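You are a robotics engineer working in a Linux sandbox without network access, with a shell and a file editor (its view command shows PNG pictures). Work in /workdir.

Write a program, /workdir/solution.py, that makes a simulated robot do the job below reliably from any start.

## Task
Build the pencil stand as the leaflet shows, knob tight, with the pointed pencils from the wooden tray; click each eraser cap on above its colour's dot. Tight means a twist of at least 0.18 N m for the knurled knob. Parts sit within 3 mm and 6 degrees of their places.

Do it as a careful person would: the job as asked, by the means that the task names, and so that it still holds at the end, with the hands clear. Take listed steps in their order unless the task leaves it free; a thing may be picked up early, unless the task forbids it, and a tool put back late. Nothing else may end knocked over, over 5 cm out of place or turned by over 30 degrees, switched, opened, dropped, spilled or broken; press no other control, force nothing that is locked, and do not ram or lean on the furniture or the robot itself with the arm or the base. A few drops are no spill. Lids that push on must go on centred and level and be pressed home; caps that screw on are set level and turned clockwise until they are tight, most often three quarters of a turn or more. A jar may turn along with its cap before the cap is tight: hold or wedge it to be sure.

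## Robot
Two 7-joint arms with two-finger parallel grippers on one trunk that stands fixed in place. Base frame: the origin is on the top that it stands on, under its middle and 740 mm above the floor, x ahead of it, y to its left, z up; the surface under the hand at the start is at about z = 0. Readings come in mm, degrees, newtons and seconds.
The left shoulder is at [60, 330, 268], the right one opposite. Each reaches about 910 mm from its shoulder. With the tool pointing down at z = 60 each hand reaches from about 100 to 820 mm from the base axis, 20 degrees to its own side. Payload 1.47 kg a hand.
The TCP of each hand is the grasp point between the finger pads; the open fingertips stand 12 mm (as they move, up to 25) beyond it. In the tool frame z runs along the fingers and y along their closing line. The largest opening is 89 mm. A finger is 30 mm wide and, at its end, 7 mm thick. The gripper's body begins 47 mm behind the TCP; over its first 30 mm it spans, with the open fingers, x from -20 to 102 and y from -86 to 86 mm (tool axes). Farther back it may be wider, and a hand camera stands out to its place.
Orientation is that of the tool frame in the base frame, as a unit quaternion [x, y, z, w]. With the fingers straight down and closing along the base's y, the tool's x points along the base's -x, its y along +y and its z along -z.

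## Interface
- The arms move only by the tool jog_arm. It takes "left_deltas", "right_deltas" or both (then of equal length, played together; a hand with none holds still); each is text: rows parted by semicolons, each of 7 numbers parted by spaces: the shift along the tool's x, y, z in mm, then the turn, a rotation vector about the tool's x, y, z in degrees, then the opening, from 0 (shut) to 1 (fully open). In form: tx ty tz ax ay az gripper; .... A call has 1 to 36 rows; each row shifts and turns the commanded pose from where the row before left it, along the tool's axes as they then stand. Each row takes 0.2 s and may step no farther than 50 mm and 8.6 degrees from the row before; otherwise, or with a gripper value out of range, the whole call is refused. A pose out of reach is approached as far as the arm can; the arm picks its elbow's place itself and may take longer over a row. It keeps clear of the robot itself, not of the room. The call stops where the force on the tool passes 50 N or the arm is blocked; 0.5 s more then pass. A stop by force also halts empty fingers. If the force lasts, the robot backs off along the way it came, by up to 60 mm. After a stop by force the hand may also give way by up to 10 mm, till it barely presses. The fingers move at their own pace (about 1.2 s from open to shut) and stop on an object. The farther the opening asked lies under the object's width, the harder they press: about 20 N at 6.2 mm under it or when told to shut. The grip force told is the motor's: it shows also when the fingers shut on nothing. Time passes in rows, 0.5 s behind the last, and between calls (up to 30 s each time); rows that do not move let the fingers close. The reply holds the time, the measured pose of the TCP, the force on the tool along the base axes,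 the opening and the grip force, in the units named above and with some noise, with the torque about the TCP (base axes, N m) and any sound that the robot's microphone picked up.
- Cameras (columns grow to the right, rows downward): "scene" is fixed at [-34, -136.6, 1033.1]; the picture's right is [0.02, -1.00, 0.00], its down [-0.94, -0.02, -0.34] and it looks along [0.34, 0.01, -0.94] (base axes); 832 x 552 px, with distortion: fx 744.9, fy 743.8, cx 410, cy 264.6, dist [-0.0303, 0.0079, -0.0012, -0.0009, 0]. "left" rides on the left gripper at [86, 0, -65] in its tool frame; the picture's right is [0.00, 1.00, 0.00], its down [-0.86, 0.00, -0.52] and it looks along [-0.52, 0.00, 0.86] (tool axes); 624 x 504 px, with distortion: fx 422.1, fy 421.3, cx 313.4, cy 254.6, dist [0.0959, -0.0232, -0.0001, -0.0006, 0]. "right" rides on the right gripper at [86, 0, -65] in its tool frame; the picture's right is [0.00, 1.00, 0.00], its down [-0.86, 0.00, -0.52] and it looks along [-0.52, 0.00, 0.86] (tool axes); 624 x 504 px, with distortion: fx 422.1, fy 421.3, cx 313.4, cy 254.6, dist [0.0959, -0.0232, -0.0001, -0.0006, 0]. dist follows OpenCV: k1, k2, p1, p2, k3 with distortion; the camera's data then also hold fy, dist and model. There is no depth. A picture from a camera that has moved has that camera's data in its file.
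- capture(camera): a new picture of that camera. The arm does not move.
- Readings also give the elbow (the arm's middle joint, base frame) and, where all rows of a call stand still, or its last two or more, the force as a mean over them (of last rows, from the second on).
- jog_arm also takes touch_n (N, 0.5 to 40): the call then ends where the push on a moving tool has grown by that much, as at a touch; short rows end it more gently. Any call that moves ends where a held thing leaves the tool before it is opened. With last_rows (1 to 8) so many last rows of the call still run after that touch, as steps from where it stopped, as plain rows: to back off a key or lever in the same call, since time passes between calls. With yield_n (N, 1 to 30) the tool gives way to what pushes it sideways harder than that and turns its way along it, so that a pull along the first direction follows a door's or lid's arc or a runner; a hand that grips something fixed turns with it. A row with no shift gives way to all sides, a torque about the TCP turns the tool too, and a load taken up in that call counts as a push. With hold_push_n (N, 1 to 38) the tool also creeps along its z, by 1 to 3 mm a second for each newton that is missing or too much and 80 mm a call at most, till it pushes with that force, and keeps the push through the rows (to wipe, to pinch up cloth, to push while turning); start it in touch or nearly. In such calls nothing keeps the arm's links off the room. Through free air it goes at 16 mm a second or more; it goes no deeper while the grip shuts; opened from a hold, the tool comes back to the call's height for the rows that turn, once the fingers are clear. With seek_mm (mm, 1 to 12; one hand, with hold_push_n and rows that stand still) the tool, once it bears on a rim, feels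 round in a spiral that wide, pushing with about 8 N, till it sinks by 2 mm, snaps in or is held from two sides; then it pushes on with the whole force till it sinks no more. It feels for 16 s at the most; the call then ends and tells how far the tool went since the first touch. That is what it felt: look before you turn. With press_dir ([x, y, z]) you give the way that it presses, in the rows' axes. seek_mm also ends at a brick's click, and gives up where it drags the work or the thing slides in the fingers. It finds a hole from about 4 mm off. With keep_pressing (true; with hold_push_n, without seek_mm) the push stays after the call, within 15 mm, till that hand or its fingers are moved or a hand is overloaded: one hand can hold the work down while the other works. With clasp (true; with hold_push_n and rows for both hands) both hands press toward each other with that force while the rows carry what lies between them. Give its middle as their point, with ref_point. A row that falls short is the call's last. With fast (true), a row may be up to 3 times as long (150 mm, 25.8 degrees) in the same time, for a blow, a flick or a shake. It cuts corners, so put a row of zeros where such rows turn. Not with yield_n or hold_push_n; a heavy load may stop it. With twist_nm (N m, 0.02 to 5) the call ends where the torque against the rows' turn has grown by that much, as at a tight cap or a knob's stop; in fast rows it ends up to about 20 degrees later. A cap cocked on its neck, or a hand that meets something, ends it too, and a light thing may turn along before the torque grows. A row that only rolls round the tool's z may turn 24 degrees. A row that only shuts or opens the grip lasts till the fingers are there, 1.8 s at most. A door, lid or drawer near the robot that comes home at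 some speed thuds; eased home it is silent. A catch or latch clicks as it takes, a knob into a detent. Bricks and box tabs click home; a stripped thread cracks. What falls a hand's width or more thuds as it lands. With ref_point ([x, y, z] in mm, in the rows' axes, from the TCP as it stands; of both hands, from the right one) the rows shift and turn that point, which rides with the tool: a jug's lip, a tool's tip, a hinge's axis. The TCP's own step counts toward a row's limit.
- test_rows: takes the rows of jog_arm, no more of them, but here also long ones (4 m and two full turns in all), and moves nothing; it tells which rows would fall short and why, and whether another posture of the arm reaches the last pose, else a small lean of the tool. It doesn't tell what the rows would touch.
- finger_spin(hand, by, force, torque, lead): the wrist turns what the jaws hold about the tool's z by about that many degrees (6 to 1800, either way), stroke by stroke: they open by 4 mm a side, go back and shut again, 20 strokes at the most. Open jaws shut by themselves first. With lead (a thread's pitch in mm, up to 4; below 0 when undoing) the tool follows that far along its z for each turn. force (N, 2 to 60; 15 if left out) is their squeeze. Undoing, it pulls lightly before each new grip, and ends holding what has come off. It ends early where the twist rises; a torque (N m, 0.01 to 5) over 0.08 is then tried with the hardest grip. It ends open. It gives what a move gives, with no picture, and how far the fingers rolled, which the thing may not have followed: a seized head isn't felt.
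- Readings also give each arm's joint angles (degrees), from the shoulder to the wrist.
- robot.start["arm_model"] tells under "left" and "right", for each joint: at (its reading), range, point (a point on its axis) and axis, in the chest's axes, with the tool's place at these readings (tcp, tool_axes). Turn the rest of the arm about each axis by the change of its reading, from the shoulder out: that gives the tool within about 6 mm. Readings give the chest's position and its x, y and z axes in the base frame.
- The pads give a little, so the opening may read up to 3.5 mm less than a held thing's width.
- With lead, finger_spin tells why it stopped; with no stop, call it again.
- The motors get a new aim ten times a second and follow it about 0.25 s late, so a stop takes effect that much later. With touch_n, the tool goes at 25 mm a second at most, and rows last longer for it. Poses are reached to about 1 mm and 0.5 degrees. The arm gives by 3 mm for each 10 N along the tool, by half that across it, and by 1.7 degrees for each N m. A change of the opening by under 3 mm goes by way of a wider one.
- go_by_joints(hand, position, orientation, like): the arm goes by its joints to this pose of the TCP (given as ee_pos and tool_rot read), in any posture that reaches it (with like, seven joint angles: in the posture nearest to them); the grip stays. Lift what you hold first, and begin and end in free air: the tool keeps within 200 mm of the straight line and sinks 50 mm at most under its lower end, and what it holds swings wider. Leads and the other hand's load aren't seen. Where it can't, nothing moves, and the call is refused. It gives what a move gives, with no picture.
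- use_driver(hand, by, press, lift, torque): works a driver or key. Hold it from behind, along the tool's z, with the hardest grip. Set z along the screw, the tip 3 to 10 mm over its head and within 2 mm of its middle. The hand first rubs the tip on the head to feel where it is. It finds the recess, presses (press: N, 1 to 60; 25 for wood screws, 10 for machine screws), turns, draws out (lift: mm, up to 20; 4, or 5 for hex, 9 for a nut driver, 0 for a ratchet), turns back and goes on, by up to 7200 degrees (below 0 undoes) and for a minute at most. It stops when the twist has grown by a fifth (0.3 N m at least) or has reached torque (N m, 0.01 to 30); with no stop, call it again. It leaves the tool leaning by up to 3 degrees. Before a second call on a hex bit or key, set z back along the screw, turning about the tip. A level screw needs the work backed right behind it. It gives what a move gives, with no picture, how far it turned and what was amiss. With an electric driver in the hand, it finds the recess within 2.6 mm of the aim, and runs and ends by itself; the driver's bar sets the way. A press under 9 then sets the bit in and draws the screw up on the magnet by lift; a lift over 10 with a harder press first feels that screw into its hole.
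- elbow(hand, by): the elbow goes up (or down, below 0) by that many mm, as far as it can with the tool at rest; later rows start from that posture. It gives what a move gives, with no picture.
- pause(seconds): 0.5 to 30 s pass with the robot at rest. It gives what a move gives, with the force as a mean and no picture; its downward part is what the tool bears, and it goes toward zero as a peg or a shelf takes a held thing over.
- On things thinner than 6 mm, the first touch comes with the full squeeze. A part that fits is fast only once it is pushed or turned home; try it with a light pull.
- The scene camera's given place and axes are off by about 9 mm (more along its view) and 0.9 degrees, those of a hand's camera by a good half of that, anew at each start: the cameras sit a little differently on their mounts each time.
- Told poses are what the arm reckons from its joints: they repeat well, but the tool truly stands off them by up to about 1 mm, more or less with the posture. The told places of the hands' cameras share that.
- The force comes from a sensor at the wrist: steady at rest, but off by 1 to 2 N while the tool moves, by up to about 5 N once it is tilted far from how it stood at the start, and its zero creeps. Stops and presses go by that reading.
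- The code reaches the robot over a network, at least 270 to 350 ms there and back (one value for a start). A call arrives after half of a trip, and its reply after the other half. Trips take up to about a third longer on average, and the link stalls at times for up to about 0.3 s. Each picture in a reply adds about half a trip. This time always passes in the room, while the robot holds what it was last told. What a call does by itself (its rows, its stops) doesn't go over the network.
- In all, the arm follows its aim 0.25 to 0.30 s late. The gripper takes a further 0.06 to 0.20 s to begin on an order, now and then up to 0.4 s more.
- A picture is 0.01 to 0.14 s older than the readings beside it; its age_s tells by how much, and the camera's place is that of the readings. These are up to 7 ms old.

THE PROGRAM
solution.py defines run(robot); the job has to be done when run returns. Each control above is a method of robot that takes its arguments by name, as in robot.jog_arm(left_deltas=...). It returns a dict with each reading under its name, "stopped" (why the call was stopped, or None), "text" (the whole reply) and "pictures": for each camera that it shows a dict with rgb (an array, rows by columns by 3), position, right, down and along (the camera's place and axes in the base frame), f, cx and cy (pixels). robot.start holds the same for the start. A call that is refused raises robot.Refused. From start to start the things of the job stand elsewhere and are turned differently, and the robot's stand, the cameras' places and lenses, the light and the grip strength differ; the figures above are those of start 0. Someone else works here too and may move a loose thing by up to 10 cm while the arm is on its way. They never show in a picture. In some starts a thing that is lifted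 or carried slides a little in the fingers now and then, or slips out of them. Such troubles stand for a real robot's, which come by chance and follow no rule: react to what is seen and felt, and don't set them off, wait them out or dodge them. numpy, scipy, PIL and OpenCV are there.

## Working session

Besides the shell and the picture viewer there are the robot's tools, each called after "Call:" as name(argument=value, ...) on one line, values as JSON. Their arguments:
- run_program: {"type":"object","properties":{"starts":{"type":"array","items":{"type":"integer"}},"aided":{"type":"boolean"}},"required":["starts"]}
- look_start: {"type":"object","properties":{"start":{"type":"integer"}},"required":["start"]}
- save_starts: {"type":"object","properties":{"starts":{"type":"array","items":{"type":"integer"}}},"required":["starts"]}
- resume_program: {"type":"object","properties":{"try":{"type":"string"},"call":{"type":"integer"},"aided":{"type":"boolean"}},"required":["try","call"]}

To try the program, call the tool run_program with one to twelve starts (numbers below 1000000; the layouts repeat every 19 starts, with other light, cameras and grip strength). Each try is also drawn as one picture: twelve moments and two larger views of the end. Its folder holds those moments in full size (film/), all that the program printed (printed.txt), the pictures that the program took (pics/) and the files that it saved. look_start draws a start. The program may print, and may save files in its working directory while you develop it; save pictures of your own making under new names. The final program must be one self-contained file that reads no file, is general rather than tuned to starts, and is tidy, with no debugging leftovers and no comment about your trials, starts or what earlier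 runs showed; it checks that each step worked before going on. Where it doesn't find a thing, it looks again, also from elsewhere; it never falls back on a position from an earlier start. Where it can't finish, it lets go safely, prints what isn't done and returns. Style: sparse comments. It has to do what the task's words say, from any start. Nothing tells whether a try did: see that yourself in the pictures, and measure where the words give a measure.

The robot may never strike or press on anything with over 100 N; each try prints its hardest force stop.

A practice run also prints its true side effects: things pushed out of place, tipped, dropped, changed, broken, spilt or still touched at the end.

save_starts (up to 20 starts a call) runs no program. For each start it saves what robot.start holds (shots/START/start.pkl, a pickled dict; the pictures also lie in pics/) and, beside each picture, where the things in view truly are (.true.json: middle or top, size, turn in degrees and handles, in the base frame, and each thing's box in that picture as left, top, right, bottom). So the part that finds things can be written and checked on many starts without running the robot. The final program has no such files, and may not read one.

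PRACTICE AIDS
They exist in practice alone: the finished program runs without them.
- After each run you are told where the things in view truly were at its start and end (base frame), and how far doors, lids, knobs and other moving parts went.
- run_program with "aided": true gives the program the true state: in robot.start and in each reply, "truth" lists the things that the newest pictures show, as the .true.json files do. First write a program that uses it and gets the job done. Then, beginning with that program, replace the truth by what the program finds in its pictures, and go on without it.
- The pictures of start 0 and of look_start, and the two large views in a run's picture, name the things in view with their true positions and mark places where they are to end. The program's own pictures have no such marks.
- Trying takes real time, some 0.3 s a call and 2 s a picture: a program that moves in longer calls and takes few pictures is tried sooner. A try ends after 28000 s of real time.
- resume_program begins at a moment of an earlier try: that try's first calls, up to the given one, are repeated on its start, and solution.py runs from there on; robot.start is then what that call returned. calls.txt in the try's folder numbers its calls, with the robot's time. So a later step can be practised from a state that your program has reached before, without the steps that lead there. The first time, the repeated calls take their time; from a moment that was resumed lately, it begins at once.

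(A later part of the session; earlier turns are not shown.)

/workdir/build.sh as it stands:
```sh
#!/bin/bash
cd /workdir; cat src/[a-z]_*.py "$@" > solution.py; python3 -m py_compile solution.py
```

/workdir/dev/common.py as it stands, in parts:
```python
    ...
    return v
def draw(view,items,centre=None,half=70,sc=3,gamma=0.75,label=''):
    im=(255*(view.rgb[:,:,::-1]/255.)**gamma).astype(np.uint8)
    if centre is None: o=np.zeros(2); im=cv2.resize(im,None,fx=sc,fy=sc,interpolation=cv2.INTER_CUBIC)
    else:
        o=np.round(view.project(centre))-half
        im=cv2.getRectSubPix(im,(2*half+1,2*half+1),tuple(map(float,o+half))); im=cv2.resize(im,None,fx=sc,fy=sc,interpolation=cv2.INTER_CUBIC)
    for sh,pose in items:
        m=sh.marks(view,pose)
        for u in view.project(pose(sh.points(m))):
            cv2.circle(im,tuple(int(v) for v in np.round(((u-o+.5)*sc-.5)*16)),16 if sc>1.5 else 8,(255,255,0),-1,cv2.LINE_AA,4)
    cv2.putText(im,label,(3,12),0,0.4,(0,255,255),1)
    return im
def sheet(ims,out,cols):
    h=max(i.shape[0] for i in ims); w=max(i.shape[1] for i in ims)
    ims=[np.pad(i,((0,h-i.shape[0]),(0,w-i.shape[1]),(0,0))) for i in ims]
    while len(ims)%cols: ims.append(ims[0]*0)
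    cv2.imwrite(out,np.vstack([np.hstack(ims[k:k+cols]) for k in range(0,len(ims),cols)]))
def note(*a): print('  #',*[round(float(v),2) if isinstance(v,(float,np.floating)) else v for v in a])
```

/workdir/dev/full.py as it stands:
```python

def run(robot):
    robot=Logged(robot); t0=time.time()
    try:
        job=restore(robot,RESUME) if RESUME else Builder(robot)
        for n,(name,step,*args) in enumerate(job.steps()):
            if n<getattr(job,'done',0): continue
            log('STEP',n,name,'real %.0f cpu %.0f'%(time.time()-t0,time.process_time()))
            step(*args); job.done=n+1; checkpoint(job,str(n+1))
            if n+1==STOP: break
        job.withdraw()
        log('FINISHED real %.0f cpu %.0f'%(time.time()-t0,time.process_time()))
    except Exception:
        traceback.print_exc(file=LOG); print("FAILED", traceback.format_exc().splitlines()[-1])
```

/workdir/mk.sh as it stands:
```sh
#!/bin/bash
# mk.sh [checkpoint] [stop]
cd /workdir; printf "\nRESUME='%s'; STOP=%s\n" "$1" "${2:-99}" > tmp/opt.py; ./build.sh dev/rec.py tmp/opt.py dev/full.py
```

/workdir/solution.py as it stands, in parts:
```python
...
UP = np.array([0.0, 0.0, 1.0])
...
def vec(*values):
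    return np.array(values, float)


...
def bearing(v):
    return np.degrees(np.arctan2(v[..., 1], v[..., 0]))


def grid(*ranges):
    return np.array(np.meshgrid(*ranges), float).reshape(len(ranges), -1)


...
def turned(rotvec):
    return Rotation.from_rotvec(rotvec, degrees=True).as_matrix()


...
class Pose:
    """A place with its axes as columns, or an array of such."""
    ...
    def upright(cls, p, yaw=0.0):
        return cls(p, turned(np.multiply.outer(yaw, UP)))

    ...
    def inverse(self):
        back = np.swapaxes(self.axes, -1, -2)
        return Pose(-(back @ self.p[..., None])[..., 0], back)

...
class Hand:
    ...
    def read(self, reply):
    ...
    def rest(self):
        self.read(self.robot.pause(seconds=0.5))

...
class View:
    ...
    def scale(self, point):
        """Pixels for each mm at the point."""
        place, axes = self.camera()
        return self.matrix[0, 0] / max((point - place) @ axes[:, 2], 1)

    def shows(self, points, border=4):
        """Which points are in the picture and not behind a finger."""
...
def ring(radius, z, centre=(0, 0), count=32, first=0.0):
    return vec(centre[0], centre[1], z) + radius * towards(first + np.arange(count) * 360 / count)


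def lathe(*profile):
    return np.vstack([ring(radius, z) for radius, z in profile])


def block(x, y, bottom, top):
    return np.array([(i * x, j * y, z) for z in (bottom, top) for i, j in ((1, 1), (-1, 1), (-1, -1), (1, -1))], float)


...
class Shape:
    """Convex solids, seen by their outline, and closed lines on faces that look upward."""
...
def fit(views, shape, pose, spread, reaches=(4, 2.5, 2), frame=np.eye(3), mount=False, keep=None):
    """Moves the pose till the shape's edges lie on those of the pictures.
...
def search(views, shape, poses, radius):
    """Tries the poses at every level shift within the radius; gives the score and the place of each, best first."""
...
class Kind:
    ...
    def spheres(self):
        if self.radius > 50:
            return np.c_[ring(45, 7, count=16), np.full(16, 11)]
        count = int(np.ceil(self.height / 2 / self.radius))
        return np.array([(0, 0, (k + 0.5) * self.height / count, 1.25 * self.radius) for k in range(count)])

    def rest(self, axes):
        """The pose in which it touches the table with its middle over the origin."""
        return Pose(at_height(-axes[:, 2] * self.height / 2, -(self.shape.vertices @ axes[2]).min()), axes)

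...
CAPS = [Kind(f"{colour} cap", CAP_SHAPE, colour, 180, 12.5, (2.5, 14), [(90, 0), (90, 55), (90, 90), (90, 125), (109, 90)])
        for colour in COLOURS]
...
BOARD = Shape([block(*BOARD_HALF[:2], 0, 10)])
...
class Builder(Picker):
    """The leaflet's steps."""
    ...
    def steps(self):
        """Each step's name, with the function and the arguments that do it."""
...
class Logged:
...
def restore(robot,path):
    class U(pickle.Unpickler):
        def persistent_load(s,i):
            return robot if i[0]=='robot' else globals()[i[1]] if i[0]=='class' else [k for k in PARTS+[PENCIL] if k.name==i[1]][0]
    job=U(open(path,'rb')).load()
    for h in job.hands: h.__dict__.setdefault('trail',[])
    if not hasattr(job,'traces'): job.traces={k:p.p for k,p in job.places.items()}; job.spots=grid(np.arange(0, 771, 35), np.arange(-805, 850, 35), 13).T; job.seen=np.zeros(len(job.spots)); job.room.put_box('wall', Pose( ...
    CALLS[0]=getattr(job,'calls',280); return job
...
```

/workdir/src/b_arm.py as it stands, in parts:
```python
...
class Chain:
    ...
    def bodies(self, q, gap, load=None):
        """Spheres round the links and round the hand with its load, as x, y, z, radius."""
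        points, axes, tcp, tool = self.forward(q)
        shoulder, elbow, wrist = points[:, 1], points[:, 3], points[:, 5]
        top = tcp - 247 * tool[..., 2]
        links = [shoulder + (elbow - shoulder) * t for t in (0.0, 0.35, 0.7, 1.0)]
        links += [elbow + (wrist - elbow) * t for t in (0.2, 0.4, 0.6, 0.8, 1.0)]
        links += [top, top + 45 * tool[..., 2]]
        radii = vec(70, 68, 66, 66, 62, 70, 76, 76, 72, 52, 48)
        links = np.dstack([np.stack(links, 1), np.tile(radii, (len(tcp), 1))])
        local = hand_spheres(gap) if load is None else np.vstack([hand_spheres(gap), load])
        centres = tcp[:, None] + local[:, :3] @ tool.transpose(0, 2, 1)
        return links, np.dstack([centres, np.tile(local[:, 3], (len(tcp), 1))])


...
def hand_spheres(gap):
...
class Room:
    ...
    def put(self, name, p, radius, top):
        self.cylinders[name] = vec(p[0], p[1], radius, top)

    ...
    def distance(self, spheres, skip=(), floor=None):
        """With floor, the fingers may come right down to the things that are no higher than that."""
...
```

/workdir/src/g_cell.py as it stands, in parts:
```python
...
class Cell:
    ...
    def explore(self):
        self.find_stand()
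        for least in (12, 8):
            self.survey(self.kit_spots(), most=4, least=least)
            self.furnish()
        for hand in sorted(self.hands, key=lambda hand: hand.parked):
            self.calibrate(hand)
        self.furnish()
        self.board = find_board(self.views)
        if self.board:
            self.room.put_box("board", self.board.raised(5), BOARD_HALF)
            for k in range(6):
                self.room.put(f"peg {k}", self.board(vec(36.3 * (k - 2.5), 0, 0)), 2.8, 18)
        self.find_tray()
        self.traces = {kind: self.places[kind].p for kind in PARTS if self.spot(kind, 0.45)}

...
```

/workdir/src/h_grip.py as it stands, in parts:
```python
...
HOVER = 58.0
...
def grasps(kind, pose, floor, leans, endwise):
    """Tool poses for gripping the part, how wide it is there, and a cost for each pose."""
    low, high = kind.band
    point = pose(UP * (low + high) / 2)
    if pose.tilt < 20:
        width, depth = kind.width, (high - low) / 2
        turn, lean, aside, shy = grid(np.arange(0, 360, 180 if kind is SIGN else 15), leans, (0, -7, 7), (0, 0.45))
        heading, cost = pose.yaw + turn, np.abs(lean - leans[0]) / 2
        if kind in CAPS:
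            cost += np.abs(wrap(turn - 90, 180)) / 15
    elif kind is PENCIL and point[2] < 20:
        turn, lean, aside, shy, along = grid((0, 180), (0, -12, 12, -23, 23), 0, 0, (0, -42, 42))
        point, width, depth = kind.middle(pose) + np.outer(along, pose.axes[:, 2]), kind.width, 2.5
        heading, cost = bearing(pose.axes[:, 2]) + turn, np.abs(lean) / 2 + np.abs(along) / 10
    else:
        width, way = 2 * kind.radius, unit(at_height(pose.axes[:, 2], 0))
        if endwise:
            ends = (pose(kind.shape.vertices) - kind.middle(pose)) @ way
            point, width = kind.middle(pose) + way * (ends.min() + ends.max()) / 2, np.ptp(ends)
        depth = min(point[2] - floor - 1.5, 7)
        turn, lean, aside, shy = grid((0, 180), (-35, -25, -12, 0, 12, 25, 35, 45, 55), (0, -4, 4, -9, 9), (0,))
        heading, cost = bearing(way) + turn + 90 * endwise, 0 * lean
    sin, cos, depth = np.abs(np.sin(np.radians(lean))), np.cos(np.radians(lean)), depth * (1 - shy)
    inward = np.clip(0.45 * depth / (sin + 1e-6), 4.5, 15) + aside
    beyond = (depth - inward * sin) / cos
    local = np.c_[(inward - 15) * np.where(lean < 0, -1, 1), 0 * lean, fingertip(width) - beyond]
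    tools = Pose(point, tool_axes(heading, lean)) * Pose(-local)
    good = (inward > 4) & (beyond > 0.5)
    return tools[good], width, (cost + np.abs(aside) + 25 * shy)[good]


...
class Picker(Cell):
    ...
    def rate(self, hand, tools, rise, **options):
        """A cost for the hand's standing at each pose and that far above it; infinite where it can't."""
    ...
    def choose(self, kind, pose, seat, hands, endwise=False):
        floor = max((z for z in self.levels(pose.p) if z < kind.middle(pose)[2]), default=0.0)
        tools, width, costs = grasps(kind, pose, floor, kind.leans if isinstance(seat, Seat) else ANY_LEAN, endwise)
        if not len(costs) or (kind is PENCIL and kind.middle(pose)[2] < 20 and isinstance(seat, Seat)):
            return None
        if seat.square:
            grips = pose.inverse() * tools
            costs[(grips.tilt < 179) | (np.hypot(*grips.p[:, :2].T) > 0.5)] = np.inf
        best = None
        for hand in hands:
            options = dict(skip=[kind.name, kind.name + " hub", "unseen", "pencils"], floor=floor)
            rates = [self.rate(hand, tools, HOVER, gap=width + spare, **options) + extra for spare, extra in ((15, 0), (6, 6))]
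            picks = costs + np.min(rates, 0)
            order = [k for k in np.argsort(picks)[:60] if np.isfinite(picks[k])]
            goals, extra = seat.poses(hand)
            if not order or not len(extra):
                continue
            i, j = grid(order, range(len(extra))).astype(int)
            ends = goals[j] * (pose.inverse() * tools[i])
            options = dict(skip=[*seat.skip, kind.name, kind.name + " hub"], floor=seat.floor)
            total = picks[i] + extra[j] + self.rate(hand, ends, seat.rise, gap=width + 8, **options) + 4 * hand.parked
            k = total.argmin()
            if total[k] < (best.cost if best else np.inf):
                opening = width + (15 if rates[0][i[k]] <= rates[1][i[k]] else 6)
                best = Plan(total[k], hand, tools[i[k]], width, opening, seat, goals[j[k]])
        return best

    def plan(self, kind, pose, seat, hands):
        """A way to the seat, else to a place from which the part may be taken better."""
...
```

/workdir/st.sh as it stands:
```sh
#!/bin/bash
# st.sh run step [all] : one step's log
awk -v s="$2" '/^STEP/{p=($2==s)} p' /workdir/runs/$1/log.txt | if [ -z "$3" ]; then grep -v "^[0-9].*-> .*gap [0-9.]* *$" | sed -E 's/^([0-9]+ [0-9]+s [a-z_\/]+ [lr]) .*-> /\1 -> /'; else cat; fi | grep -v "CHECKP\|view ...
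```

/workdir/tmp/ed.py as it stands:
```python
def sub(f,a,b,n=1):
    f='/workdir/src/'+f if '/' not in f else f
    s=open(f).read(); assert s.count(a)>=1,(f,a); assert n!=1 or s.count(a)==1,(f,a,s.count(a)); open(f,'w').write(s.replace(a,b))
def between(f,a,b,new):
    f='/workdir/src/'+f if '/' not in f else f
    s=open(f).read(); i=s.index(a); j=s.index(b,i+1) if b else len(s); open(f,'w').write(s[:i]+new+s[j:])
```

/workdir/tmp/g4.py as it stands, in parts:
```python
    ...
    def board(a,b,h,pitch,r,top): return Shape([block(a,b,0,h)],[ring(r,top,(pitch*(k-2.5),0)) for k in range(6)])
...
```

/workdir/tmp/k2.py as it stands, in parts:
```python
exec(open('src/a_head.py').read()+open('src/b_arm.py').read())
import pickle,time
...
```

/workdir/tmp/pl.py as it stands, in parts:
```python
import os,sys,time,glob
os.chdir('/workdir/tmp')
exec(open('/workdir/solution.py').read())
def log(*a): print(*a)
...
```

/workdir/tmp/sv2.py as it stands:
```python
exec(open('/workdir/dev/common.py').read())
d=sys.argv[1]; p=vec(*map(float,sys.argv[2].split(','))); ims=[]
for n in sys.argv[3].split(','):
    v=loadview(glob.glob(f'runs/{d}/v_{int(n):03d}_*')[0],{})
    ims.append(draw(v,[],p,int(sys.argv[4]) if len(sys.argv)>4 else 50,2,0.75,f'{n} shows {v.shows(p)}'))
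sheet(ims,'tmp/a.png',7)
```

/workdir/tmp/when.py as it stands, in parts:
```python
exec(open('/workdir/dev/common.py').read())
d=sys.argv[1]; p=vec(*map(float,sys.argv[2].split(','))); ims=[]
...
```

```bash
cd /workdir && python3 - <<'E'
exec(open('tmp/ed.py').read())
sub('h_grip.py','''    point = pose(UP * (low + high) / 2)
    if pose.tilt < 20:''','''    point, rim = pose(UP * (low + high) / 2), 4
    if pose.tilt < 20:''')
sub('h_grip.py','''        depth = min(point[2] - floor - 1.5, 7)
        turn, lean, aside, shy = grid((0, 180), (-35, -25, -12, 0, 12, 25, 35, 45, 55), (0, -4, 4, -9, 9), (0,))
        heading, cost = bearing(way) + turn + 90 * endwise, 0 * lean''','''        depth, rim = min(point[2] - floor - 1.5, 7), 1
        turn, lean, aside, shy = grid((0, 180), (-35, -25, -12, 0, 12, 25, 35, 45, 55), (0, -4, 4, -9, 9, -13, 13), 0)
        heading, cost = bearing(way) + turn + 90 * endwise, 15.0 * (np.abs(aside) > 9)''')
sub('h_grip.py','good = (inward > 4) & (beyond > 0.5)','good = (inward > rim) & (beyond > 0.5)')
sub('h_grip.py','''        best = None
        for hand in hands:
            options = dict(skip=[kind.name, kind.name + " hub", "unseen", "pencils"], floor=floor)
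            rates = [self.rate(hand, tools, HOVER, gap=width + spare, **options) + extra for spare, extra in ((15, 0), (6, 6))]
''','''        best, skip = None, [kind.name, kind.name + " hub", "unseen", "pencils"]
        costs += 10 * np.maximum(2 - self.room.distance(carried(hand_spheres(width), tools.p, tools.axes), skip, floor), 0)
        for hand in hands:
            rates = [self.rate(hand, tools, HOVER, gap=width + spare, skip=skip, floor=floor) + extra
                     for spare, extra in ((15, 0), (6, 6))]
''')
sub('b_arm.py','''        centres = tcp[:, None] + local[:, :3] @ tool.transpose(0, 2, 1)
        return links, np.dstack([centres, np.tile(local[:, 3], (len(tcp), 1))])
''','''        return links, carried(local, tcp, tool)


def carried(spheres, places, axes):
    return np.dstack([places[:, None] + spheres[:, :3] @ axes.transpose(0, 2, 1), np.tile(spheres[:, 3], (len(places), 1))])
''')
E
./mk.sh "" 99; cat > tmp/t21.py <<'E'
import os,sys,time,glob
os.chdir('/workdir/tmp')
exec(open('/workdir/solution.py').read())
def log(*a): print(*a)
class Got(Exception): pass
def grab(self,kind,seat,insert): raise Got(kind,seat)
Builder.mount=grab; Builder.check_pencil=lambda *a:None
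job=restore(Logged.__new__(Logged),'/workdir/runs/026_start21/cp_19.pkl'); job.__class__=Builder
name,fn,*args=job.steps()[19]
try: fn(*args)
except Got as e: kind,seat=e.args
print(job.board.p,job.board.yaw,[(k,v) for k,v in job.room.cylinders.items() if 'peg' in k])
pose=Pose.upright((435.83,419.89,10),92); job.put(kind,pose)
p=job.plan(kind,pose,seat,[job.left]); print(p.tool.p,bearing(p.tool.axes[:,1]),p.tool.tilt,p.opening)
for yaw in (74.67,):
    pose=Pose((453.27,408.76,0))*kind.rest(turned(UP*(yaw-90))@turned(vec(0,109,0))@turned(UP*90)); print(pose.yaw,pose.axes[:,2]); job.put(kind,pose)
    p=job.plan(kind,pose,seat,[job.left]); print(p and (p.tool.p,bearing(p.tool.axes[:,1]),p.tool.tilt,p.opening))
E
python3 tmp/t21.py
```

```text
[441.13 333.45   0.  ] 93.03354111928353 [('peg 0', array([445.94, 242.83,   2.8 ,  18.  ])), ('peg 1', array([444.02, 279.08,   2.8 ,  18.  ])), ('peg 2', array([442.09, 315.33,   2.8 ,  18.  ])), ('peg 3', array([440.17, 351.57,   2.8 ,  18.  ])), ('peg 4', array([438.25, 387.82,   2.8 ,  18.  ])), ('peg 5', array([436.33, 424.07,   2.8 ,  18.  ]))]
  # plan ('left', 'Seat', 11.7)
[435.83 419.89  37.15] -28.000000000000007 180.0 27.5
74.67000000000002 [ 0.91 -0.25 -0.33]
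  # plan None
None
```

```bash
cd /workdir && cat > tmp/pegs.py <<'E'
import os,sys,time,glob
os.chdir('/workdir/tmp')
exec(open('/workdir/solution.py').read())
src=open('/workdir/dev/common.py').read(); exec(src[src.index('def draw'):src.index('def note')])
def log(*a): pass
ims=[]
for d in sorted(glob.glob('/workdir/runs/026_start*')):
    job=restore(Logged.__new__(Logged),d+'/cp_1.pkl')
    b=job.board
    if not b: print(d,'no board'); continue
    vs=sorted([v for v in job.views if v.shows(b(block(112,18,0,10))).all()] or [v for v in job.views if v.shows(b.p)],key=lambda v:-v.scale(b.p))
    v=vs[0]
    pegs=Shape([np.vstack([ring(2.8,z,(36.3*(k-2.5),0)) for z in (10,18)]) for k in range(6)])
    h=int(135*v.scale(b.p))
    im=draw(v,[(BOARD,b),(pegs,b)],b.p,h,250/h,0.75,d[-7:]); ims.append(cv2.resize(im,(500,500)))
    print(d[-7:],b.p,b.yaw,len(vs),[ (k.tone,np.round(b.inverse()(p.p)).tolist()) for k,p in job.places.items() if k in CAPS])
sheet(ims,'/workdir/tmp/a.png',5)
E
python3 tmp/pegs.py
```

```text
start21 [441.13 333.45   0.  ] 93.03354111928353 2 [('red', [-165.0, 27.0, 0.0]), ('orange', [59.0, -69.0, 0.0]), ('green', [-170.0, -31.0, 0.0]), ('blue', [109.0, 334.0, 0.0]), ('purple', [-52.0, 65.0, 0.0]), ('pink', [85.0, -1.0, 10.0])]
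start22 [425.05 375.78   0.  ] 90.07100081630071 2 [('red', [137.0, 111.0, 0.0]), ('orange', [-50.0, -32.0, 0.0]), ('green', [19.0, 42.0, 0.0]), ('blue', [77.0, -102.0, 0.0]), ('purple', [-182.0, 343.0, 0.0]), ('pink', [-148.0, -28.0, 0.0])]
start25 [475.17 324.48   0.  ] 89.83996708788244 2 [('red', [5.0, -89.0, 0.0]), ('orange', [100.0, 64.0, 0.0]), ('green', [7.0, -130.0, 0.0]), ('blue', [-300.0, 46.0, 0.0]), ('purple', [94.0, -172.0, 0.0]), ('pink', [109.0, -92.0, 0.0])]
start29 [469.43 130.06   0.  ] 88.81203449831025 2 [('red', [-288.0, 34.0, 0.0]), ('orange', [21.0, 184.0, 0.0]), ('green', [17.0, -76.0, 0.0]), ('blue', [-353.0, 102.0, 0.0]), ('purple', [-114.0, 81.0, 0.0]), ('pink', [25.0, -28.0, 10.0])]
start35 [475.16  24.99   0.  ] 90.1122030465581 1 [('red', [6.0, -77.0, 0.0]), ('orange', [54.0, 75.0, 0.0]), ('green', [-323.0, -38.0, 0.0]), ('blue', [-204.0, 315.0, 0.0]), ('purple', [150.0, -69.0, 0.0]), ('pink', [-280.0, 31.0, 0.0])]
start39 [ 424.2  -125.26    0.  ] 89.96227347567434 1 [('red', [-19.0, -119.0, 0.0]), ('orange', [35.0, -127.0, 0.0]), ('green', [-117.0, 39.0, 0.0]), ('blue', [189.0, -59.0, 0.0]), ('purple', [160.0, 130.0, 0.0]), ('pink', [-54.0, 43.0, 0.0])]
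start43 [474.88 225.02   0.  ] 89.86076985187991 1 [('red', [-356.0, 13.0, 0.0]), ('orange', [38.0, -69.0, 0.0]), ('green', [-372.0, -43.0, 0.0]), ('blue', [-223.0, -31.0, 0.0]), ('purple', [151.0, 17.0, 0.0]), ('pink', [68.0, 94.0, 0.0])]
start46 [476.19 125.08   0.  ] 90.16496884819911 2 [('red', [56.0, -70.0, 0.0]), ('orange', [14.0, 62.0, 0.0]), ('green', [160.0, -54.0, 0.0]), ('blue', [-134.0, 41.0, 0.0]), ('purple', [-128.0, 303.0, 0.0]), ('pink', [30.0, 160.0, 0.0])]
start49 [424.92 424.29   0.  ] 90.00850260620005 2 [('red', [-11.0, -67.0, 0.0]), ('orange', [123.0, -41.0, 0.0]), ('green', [27.0, 116.0, 0.0]), ('blue', [-209.0, 282.0, 0.0]), ('purple', [75.0, 115.0, 0.0]), ('pink', [-152.0, 41.0, 0.0])]
start55 [424.36 174.71   0.  ] 90.26582109532728 4 [('red', [8.0, 408.0, 0.0]), ('orange', [56.0, 59.0, 0.0]), ('green', [-195.0, 0.0, 0.0]), ('blue', [-245.0, -20.0, 0.0]), ('purple', [91.0, 167.0, 0.0]), ('pink', [-305.0, -19.0, 0.0])]
```

View /workdir/tmp/a.png

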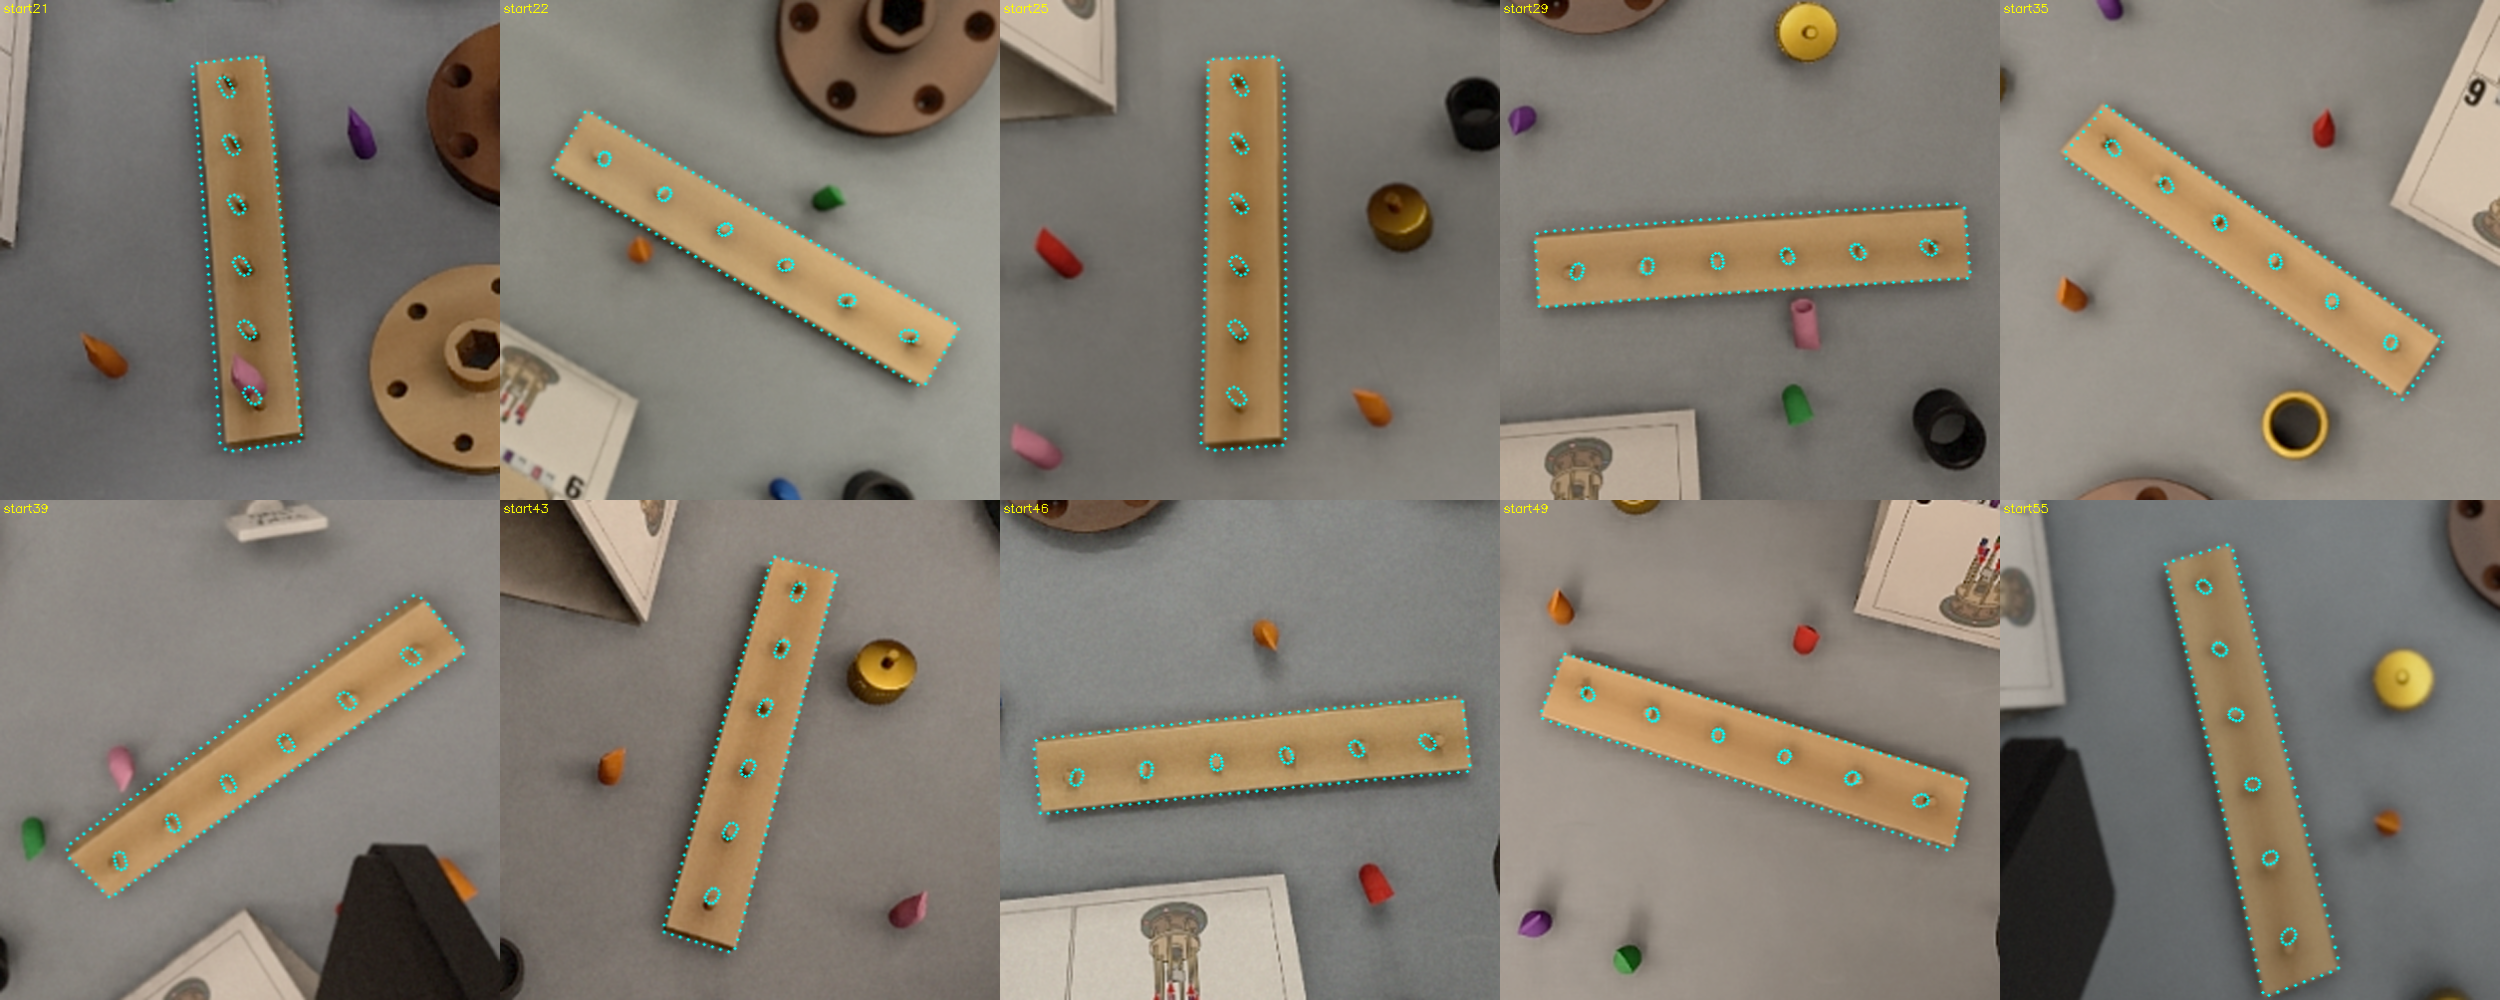

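```bash
cd /workdir && cat > tmp/pegs2.py <<'E'
import os,sys,time,glob
os.chdir('/workdir/tmp')
exec(open('/workdir/solution.py').read())
def log(*a): pass
PEG=Shape([lathe((2.8,10),(2.8,18))],[ring(2.6,18)])
for d in sorted(glob.glob('/workdir/runs/026_start*')):
    job=restore(Logged.__new__(Logged),d+'/cp_19.pkl')
    b=job.board
    near=sorted([v for v in job.views if v.shows(b.p)],key=lambda v:-v.scale(b.p))[:8]
    b2,s=fit(near,BOARD,b,(3,3,0,0,0,2))
    out=[]
    for k in range(6):
        p=b2(vec(37.5*(k-2.5),0,0))
        vs=sorted([v for v in job.views if v.shows(p+14*UP,20) and v.scale(p)>1.4],key=lambda v:-v.scale(p))[:3]
        if not vs: out.append(None); continue
        sc,pose=search(vs,PEG,[Pose(p)],5)[0]
        pose,s=fit(vs,PEG,pose,(1,1,0,0,0,0))
        out.append(np.round(b2.inverse()(pose.p)[:2],1).tolist() if sc>0.3 else None)
    print(d[-7:],np.round(b2.p-b.p,1),round(b2.yaw-b.yaw,1),out)
E
python3 tmp/pegs2.py; ./st.sh 026_start29 19 | cut -c1-200;  ./st.sh 026_start35 19 | cut -c1-200
```

```text
start21 [-0.7  0.8  0. ] 0.4 [[-94.8, 1.7], [-56.8, 2.1], [-18.2, 2.3], [19.3, 2.1], [57.3, 2.0], [95.4, 1.9]]
start22 [ 0.3 -1.   0. ] -0.1 [[-94.3, -0.1], [-56.5, -0.2], None, [19.4, 0.3], [57.4, -0.0], [95.2, -0.2]]
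start25 [-1.   0.6  0. ] 0.3 [[-95.1, -0.8], [-55.7, -0.0], [-17.8, -0.1], [19.3, 0.2], [57.3, -0.2], [95.2, -0.3]]
start29 [-0.3  0.3  0. ] 0.0 [[-94.9, -0.2], [-57.2, -0.2], [-18.9, 0.1], [18.3, 0.2], [56.4, 0.4], [94.5, 0.2]]
start35 [ 0.1 -0.1  0. ] -0.2 [[-93.9, 0.0], [-55.7, -0.4], [-17.6, 1.0], [19.8, 0.7], None, [95.3, -0.2]]
start39 [-0.3 -0.1  0. ] -0.0 [[-95.0, -1.7], [-56.3, -1.2], [-18.9, -0.5], [19.7, -5.1], [56.1, -0.6], [95.2, -1.5]]
start43 [ 0.2 -0.6  0. ] -0.0 [[-95.7, -0.7], [-57.5, -0.6], [-19.4, -0.6], [19.0, -0.5], [57.0, -0.3], [95.4, -0.8]]
start46 [-1.  -0.1  0. ] -0.0 [[-94.4, 0.1], [-56.1, 0.3], [-19.1, 0.1], [19.3, -0.4], [57.4, -0.4], [95.1, -0.5]]
start49 [0.5 0.4 0. ] 0.1 [[-94.8, 1.0], [-57.2, 0.4], [-18.8, 0.4], [19.1, 0.9], [57.2, 0.3], [94.9, -0.1]]
start55 [ 0.4 -0.6  0. ] 0.3 [[-94.4, 1.9], [-56.7, -0.4], None, [18.4, -1.3], None, None]
STEP 19 pink cap real 1122 cpu 104
 # top 0.79 0.59 [-3.53 -2.11 190. ] 16.86 0.32
 TRUE pencil [280.0, -118.0, 113.0] yaw -150.0 tilt 1 err [0.3 0.3 0.5]
 # sight pink cap 1 0.66 (([496.87, 155.73, 10.42]), 109.0)
 # refined pink cap [509.04 155.29 6.52] 95.34 109.0 0.93
 TRUE pink cap [355.0, -70.0, 210.0] yaw -89.0 tilt 1 err [-154. -225.3 203.5]
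 # plan ('right', 'Seat', 43.2)
 # sight pink cap 2 0.62 (([496.88, 155.42, 10.42]), 109.0)
 # refined pink cap [509.05 155.13 6.6 ] 93.96 109.0 0.63
 TRUE pink cap [355.0, -70.0, 210.0] yaw -89.0 tilt 1 err [-154. -225.1 203.4]
 # gripped 12.2 12.8 [-0.45 0.06 0.07]
 # in hand [1.52 0.24 -0.81] [-0.25 0.11 0.2 ] shift 0.61 support 0.83 12.2
 TRUE held pink cap [355.0, -70.0, 210.0] yaw -89.0 tilt 1 err [-154.7 -225.2 146.3] tool [171. -212.9 -146.7] SLIP
REFUSED go_by_joints right {'position': [358.6, -251.8, 507.4], 'like': [-41.2, -50.4, 0.0, 156.6, 98.0, 105.9, 55.3]} it found no way there; nothing moved
REFUSED go_by_joints right {'position': [276.6, -136.3, 243.9], 'like': [-20.6, -4.5, 0.0, 177.0, 86.7, 109.6, 7.9]} it found no way there; nothing moved
699 1436s swing/slide r -> [294.6, -144.0, 252.3] F [0.1, -2.9, -0.7] Tz 0.1 gap 12.2 | right hand out of reach, approached as far as the arm can: row 2 (row 2: the arm w
REFUSED go_by_joints right {'position': [299.2, -142.6, 265.8], 'like': [-25.2, -16.6, 5.3, 175.5, 89.7, 107.4, 18.3]} it found no way there; nothing moved
REFUSED go_by_joints right {'position': [276.6, -136.3, 243.9], 'like': [-20.6, -4.5, 0.0, 177.0, 86.7, 109.6, 7.9]} it found no way there; nothing moved
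701 1438s swing/slide r -> [299.6, -142.6, 265.2] F [0.2, -2.5, -0.7] Tz 0.09 gap 12.2 | right hand out of reach, approached as far as the arm can: row 1 (row 1: the arm 
 # PUT DOWN [270. 80.38 6.18] 109.0
705 1450s put_down/slide r -> [268.9, 76.3, 26.4] F [-0.4, -0.7, 0.1] Tz 0.0 gap 12.2 stopped in row 21 (right hand): TOUCH
 # sight pink cap 1 0.56 (([277.57, 90.73, 10.42]), 109.0)
 # refined pink cap [270.97 80.08 6.15] -31.49 109.0 0.71
 TRUE pink cap [271.0, 80.0, 6.0] yaw 148.0 tilt 109 err [0. -0.1 -0.1]
 # plan ('left', 'Seat', 32.1)
 # sight pink cap 2 0.64 (([277.2 , 90.81, 10.42]), 109.0)
 # refined pink cap [271. 79.98 5.95] -28.06 109.0 0.66
 TRUE pink cap [271.0, 80.0, 6.0] yaw 148.0 tilt 109 err [0. 0. 0.]
 # gripped 11.9 12.8 [-0.23 -0.09 -0.43]
 # in hand [0.02 0.76 -0.69] [-1.33 0.81 0.67] shift 0.73 support 0.82 11.9
 TRUE held pink cap [271.0, 80.0, 65.0] yaw 147.0 tilt 108 err [0.3 -0.1 0.5] tool [0.5 0.3 -0.3] 
 # in hand [2.3 0.84 -1.48] [-1.32 -1.09 0.68] shift 0.68 support 0.83 11.9
 TRUE held pink cap [322.0, -137.0, 210.0] yaw 66.0 tilt 1 err [40.6 -19.8 -36.7] tool [3.6 -8.8 57.4] SLIP
 # top 0.62 0.76 [-1.59 -2.64 190. ] 17.81 0.35
 TRUE pencil [280.0, -118.0, 113.0] yaw -150.0 tilt 1 err [-0.7 0.5 0.5]
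737 1511s lower/slide l -> [259.5, -114.3, 208.9] F [1.9, -0.1, 0.5] Tz 0.1 gap 11.9 stopped in row 11 (left hand): TOUCH | heard: snap
 # lowered [0. 0. 0.] [1.07 -0.11 0.98] False True
 # check pink cap [-3.59 1. 0.73] 1.52 support 0.97 colour 1.0
 TRUE placed pink cap [322.0, -137.0, 210.0] yaw 66.0 tilt 1 err [42.1 -17.2 1.1]
FINISHED real 1221 cpu 112
STEP 19 pink cap real 949 cpu 84
 # top 0.8 0.95 [-0.42 1.47 190. ] 18.94 0.4
 TRUE pencil [281.0, -217.0, 113.0] yaw 89.0 tilt 0 err [-0.4 -0.3 0.5]
 # sight pink cap 1 0.79 (([445.32, -253.86, 0. ]), 0.0)
 # refined pink cap [445.52 -253.86 13.1 ] 96.66 0.0 0.98
 TRUE pink cap [362.0, -216.0, 210.0] yaw -89.0 tilt 1 err [-83.5 37.9 196.9]
 # plan ('right', 'Seat', 13.0)
 # sight pink cap 2 0.82 (([445.28, -254.11, 0. ]), 0.0)
 # refined pink cap [445.57 -254.08 13.38] 95.76 0.0 0.98
 TRUE pink cap [362.0, -216.0, 210.0] yaw -89.0 tilt 1 err [-83.6 38.1 196.6]
 # gripped 12.9 12.5 [-0.66 -0.05 -0.37]
 # in hand [0.56 0.3 -0.03] [-0.11 -0.3 0.14] shift 0.5 support 1.0 12.9
 TRUE held pink cap [362.0, -216.0, 210.0] yaw -89.0 tilt 1 err [-83.7 38.1 138.7] tool [-122. -46.6 -103.2] SLIP
 # in hand [4.4 -1.44 -1.54] [-1.2 5. 0.39] shift 2.53 support 0.51 12.9
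 TRUE held pink cap [324.0, -239.0, 210.0] yaw -91.0 tilt 1 err [42. -22.4 -36.2] tool [51.9 22.3 19.7] SLIP
 # PUT DOWN [320. 4.89 13. ] 0.0
594 1220s put_down/slide r -> [319.9, 5.2, 30.7] F [0.7, 0.2, 2.0] Tz -0.01 gap 12.9 stopped in row 21 (right hand): TOUCH
 # sight pink cap 1 0.84 (([320.09, 4.98, 0. ]), 0.0)
 # refined pink cap [319.95 5.46 12.78] 156.01 0.0 0.98
 TRUE pink cap [322.0, -149.0, 210.0] yaw -89.0 tilt 1 err [2.1 -154.5 197.2]
 # plan ('right', 'Seat', 3.7)
 # sight pink cap 2 0.79 (([320.39, 5.1 , 0. ]), 0.0)
 # refined pink cap [320.21 5.43 12.69] 155.88 0.0 0.98
 TRUE pink cap [322.0, -149.0, 210.0] yaw -89.0 tilt 1 err [1.8 -154.4 197.3]
 # gripped 12.9 12.5 [-0.01 -0.13 0.17]
 # in hand [0.37 0.44 -0.46] [-0.25 0.4 0.3 ] shift 0.44 support 1.0 12.9
 TRUE held pink cap [322.0, -149.0, 210.0] yaw -89.0 tilt 1 err [1.9 -154.2 139.6] tool [-140. 65.9 -139.1] SLIP
 # in hand [-1.44 0.41 1.17] [0.05 -3.37 -0.06] shift 0.78 support 0.93 12.9
 TRUE held pink cap [324.0, -239.0, 210.0] yaw -91.0 tilt 1 err [41.6 -22.7 -36.2] tool [41.6 22.7 36.2] SLIP
 # top 0.77 0.95 [-0.46 0.72 190. ] 19.26 0.43
 TRUE pencil [281.0, -217.0, 113.0] yaw 89.0 tilt 0 err [-0.7 -0.8 0.5]
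617 1257s lower/slide r -> [281.6, -216.0, 223.6] F [0.3, 0.4, 2.7] Tz 0.0 gap 12.9 stopped in row 11 (right hand): TOUCH | heard: snap
 # lowered [0. 0. 0.] [0.25 -0.09 0.39] False True
 # check pink cap [0.7 -1.71 1.36] -1.39 support 0.22 colour 1.0
 TRUE placed pink cap [324.0, -239.0, 210.0] yaw -91.0 tilt 1 err [42.5 -23.2 1.1]
 # check pink cap [1.12 -1.27 1.59] 0.28 support 0.35 colour 0.98
 TRUE placed pink cap [324.0, -239.0, 210.0] yaw -91.0 tilt 1 err [42.5 -23.2 1.1]
 # check pink cap [-0.39 0.68 0.25] 6.33 support 0.58 colour 0.99
 TRUE placed pink cap [324.0, -239.0, 210.0] yaw -91.0 tilt 1 err [42.5 -23.2 1.1]
FINISHED real 1017 cpu 88
```

```bash
cd /workdir && sed -i 's/36.3 \* (k - 2.5)/38 * (k - 2.5)/' src/g_cell.py && ./mk.sh "" 99 && awk -v s=19 '/^STEP/{p=($2==s)} p' runs/026_start35/log.txt | grep "view [0-9]" | tail -4; grep -h "# check" runs/02[016]_start*/log.txt | sed -E 's/.*# check ([a-z]+ ?[a-z]*) .*support ([0-9.]+) colour ([0-9.]+)/\1 \2 \3/' | awk '{k=$1; if($2=="cap")k="cap"; s=$(NF-1); c=$NF; if(s<0.55||c<0.5) print k,s,c}' | sort | uniq -c | tr '\n' ';'; grep -h "# check" runs/02[016]_start*/log.txt | wc -l
```

```text
   view 122 mount call 614
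   view 123 confirm call 621
   view 124 look_at call 624
   view 125 look_at call 627
      1 brass 0.5 0.86;      1 brass 0.52 0.99;      1 brass 0.6 0.48;      1 brass 0.68 0.38;      1 brass 0.69 0.37;      1 brass 0.77 0.37;      1 cap 0.22 1.0;      1 cap 0.29 0.93;      1 cap 0.35 0.98;      1 knob 0.24 0.32;      1 knob 0.25 0.26;      1 knob 0.31 0.03;      1 socket 0.5 1.0;332
```

```bash
cd /workdir && python3 tmp/sv2.py 026_start35 281,-217,212 122,123,124,125 80; grep -H "# check knob" runs/02[016]_start*/log.txt | sed -E 's/ +/ /g' | cut -c6-130
```

```text
020_start1/log.txt: # check knob [ 0.31 -0.07 -0.18] 0.0 support 0.74 colour 0.75
020_start11/log.txt: # check knob [-0.57 0.08 -0.95] 0.0 support 0.59 colour 0.52
020_start13/log.txt: # check knob [-1.15 0.11 0.74] 0.0 support 0.67 colour 0.54
020_start15/log.txt: # check knob [-0.91 -0.37 1.32] 0.0 support 0.65 colour 0.59
020_start17/log.txt: # check knob [-0.52 -1.02 0.66] 0.0 support 0.66 colour 0.68
020_start5/log.txt: # check knob [ 0.03 0.4 -0.48] 0.0 support 0.75 colour 0.87
020_start7/log.txt: # check knob [ 0.05 0.04 -0.83] 0.0 support 0.7 colour 0.84
020_start8/log.txt: # check knob [ 0.02 -1.25 1.08] 0.0 support 0.66 colour 0.68
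021_start19/log.txt: # check knob [-1.09 0.04 0.47] 0.0 support 0.6 colour 0.56
021_start21/log.txt: # check knob [-0.54 1.07 0.07] 0.0 support 0.63 colour 0.53
021_start22/log.txt: # check knob [ 0.33 0.09 -0.18] 0.0 support 0.31 colour 0.03
021_start22/log.txt: # check knob [ 0.74 -0.35 -1.28] 0.0 support 0.25 colour 0.26
021_start22/log.txt: # check knob [ 0.62 -0.45 -1.79] 0.0 support 0.24 colour 0.32
021_start22/log.txt: # check knob [-0.47 0.7 0.92] 0.0 support 0.69 colour 0.6
021_start23/log.txt: # check knob [-0.85 -1.26 1.02] 0.0 support 0.69 colour 0.56
021_start26/log.txt: # check knob [-0.43 -0.33 0.26] 0.0 support 0.71 colour 0.59
021_start28/log.txt: # check knob [ 0.19 -0.46 0.23] 0.0 support 0.75 colour 0.68
021_start29/log.txt: # check knob [ 0.21 -1.32 1.03] 0.0 support 0.71 colour 0.7
021_start31/log.txt: # check knob [-1.73 -0.23 0.8 ] 0.0 support 0.62 colour 0.71
021_start33/log.txt: # check knob [-1.95 0.03 1.3 ] 0.0 support 0.63 colour 0.56
021_start37/log.txt: # check knob [ 0.2 0.03 -0.32] 0.0 support 0.75 colour 0.86
026_start21/log.txt: # check knob [-0.92 1.52 1.47] 0.0 support 0.58 colour 0.54
026_start22/log.txt: # check knob [-1.81 0.38 1.27] 0.0 support 0.61 colour 0.65
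026_start25/log.txt: # check knob [-0.49 0.14 1.23] 0.0 support 0.69 colour 0.52
026_start29/log.txt: # check knob [-0.41 -1.27 0.99] 0.0 support 0.7 colour 0.7
026_start35/log.txt: # check knob [-0.62 0.33 -0.33] 0.0 support 0.73 colour 0.51
026_start39/log.txt: # check knob [-0.64 -0.1 -0.74] 0.0 support 0.76 colour 0.77
026_start43/log.txt: # check knob [-0.5 -0.14 -1.35] 0.0 support 0.77 colour 0.83
026_start46/log.txt: # check knob [-0.06 -0.44 0.58] 0.0 support 0.71 colour 0.74
026_start49/log.txt: # check knob [-1.13 0.03 0.83] 0.0 support 0.59 colour 0.52
026_start55/log.txt: # check knob [-0.58 -0.97 1.18] 0.0 support 0.68 colour 0.63
```

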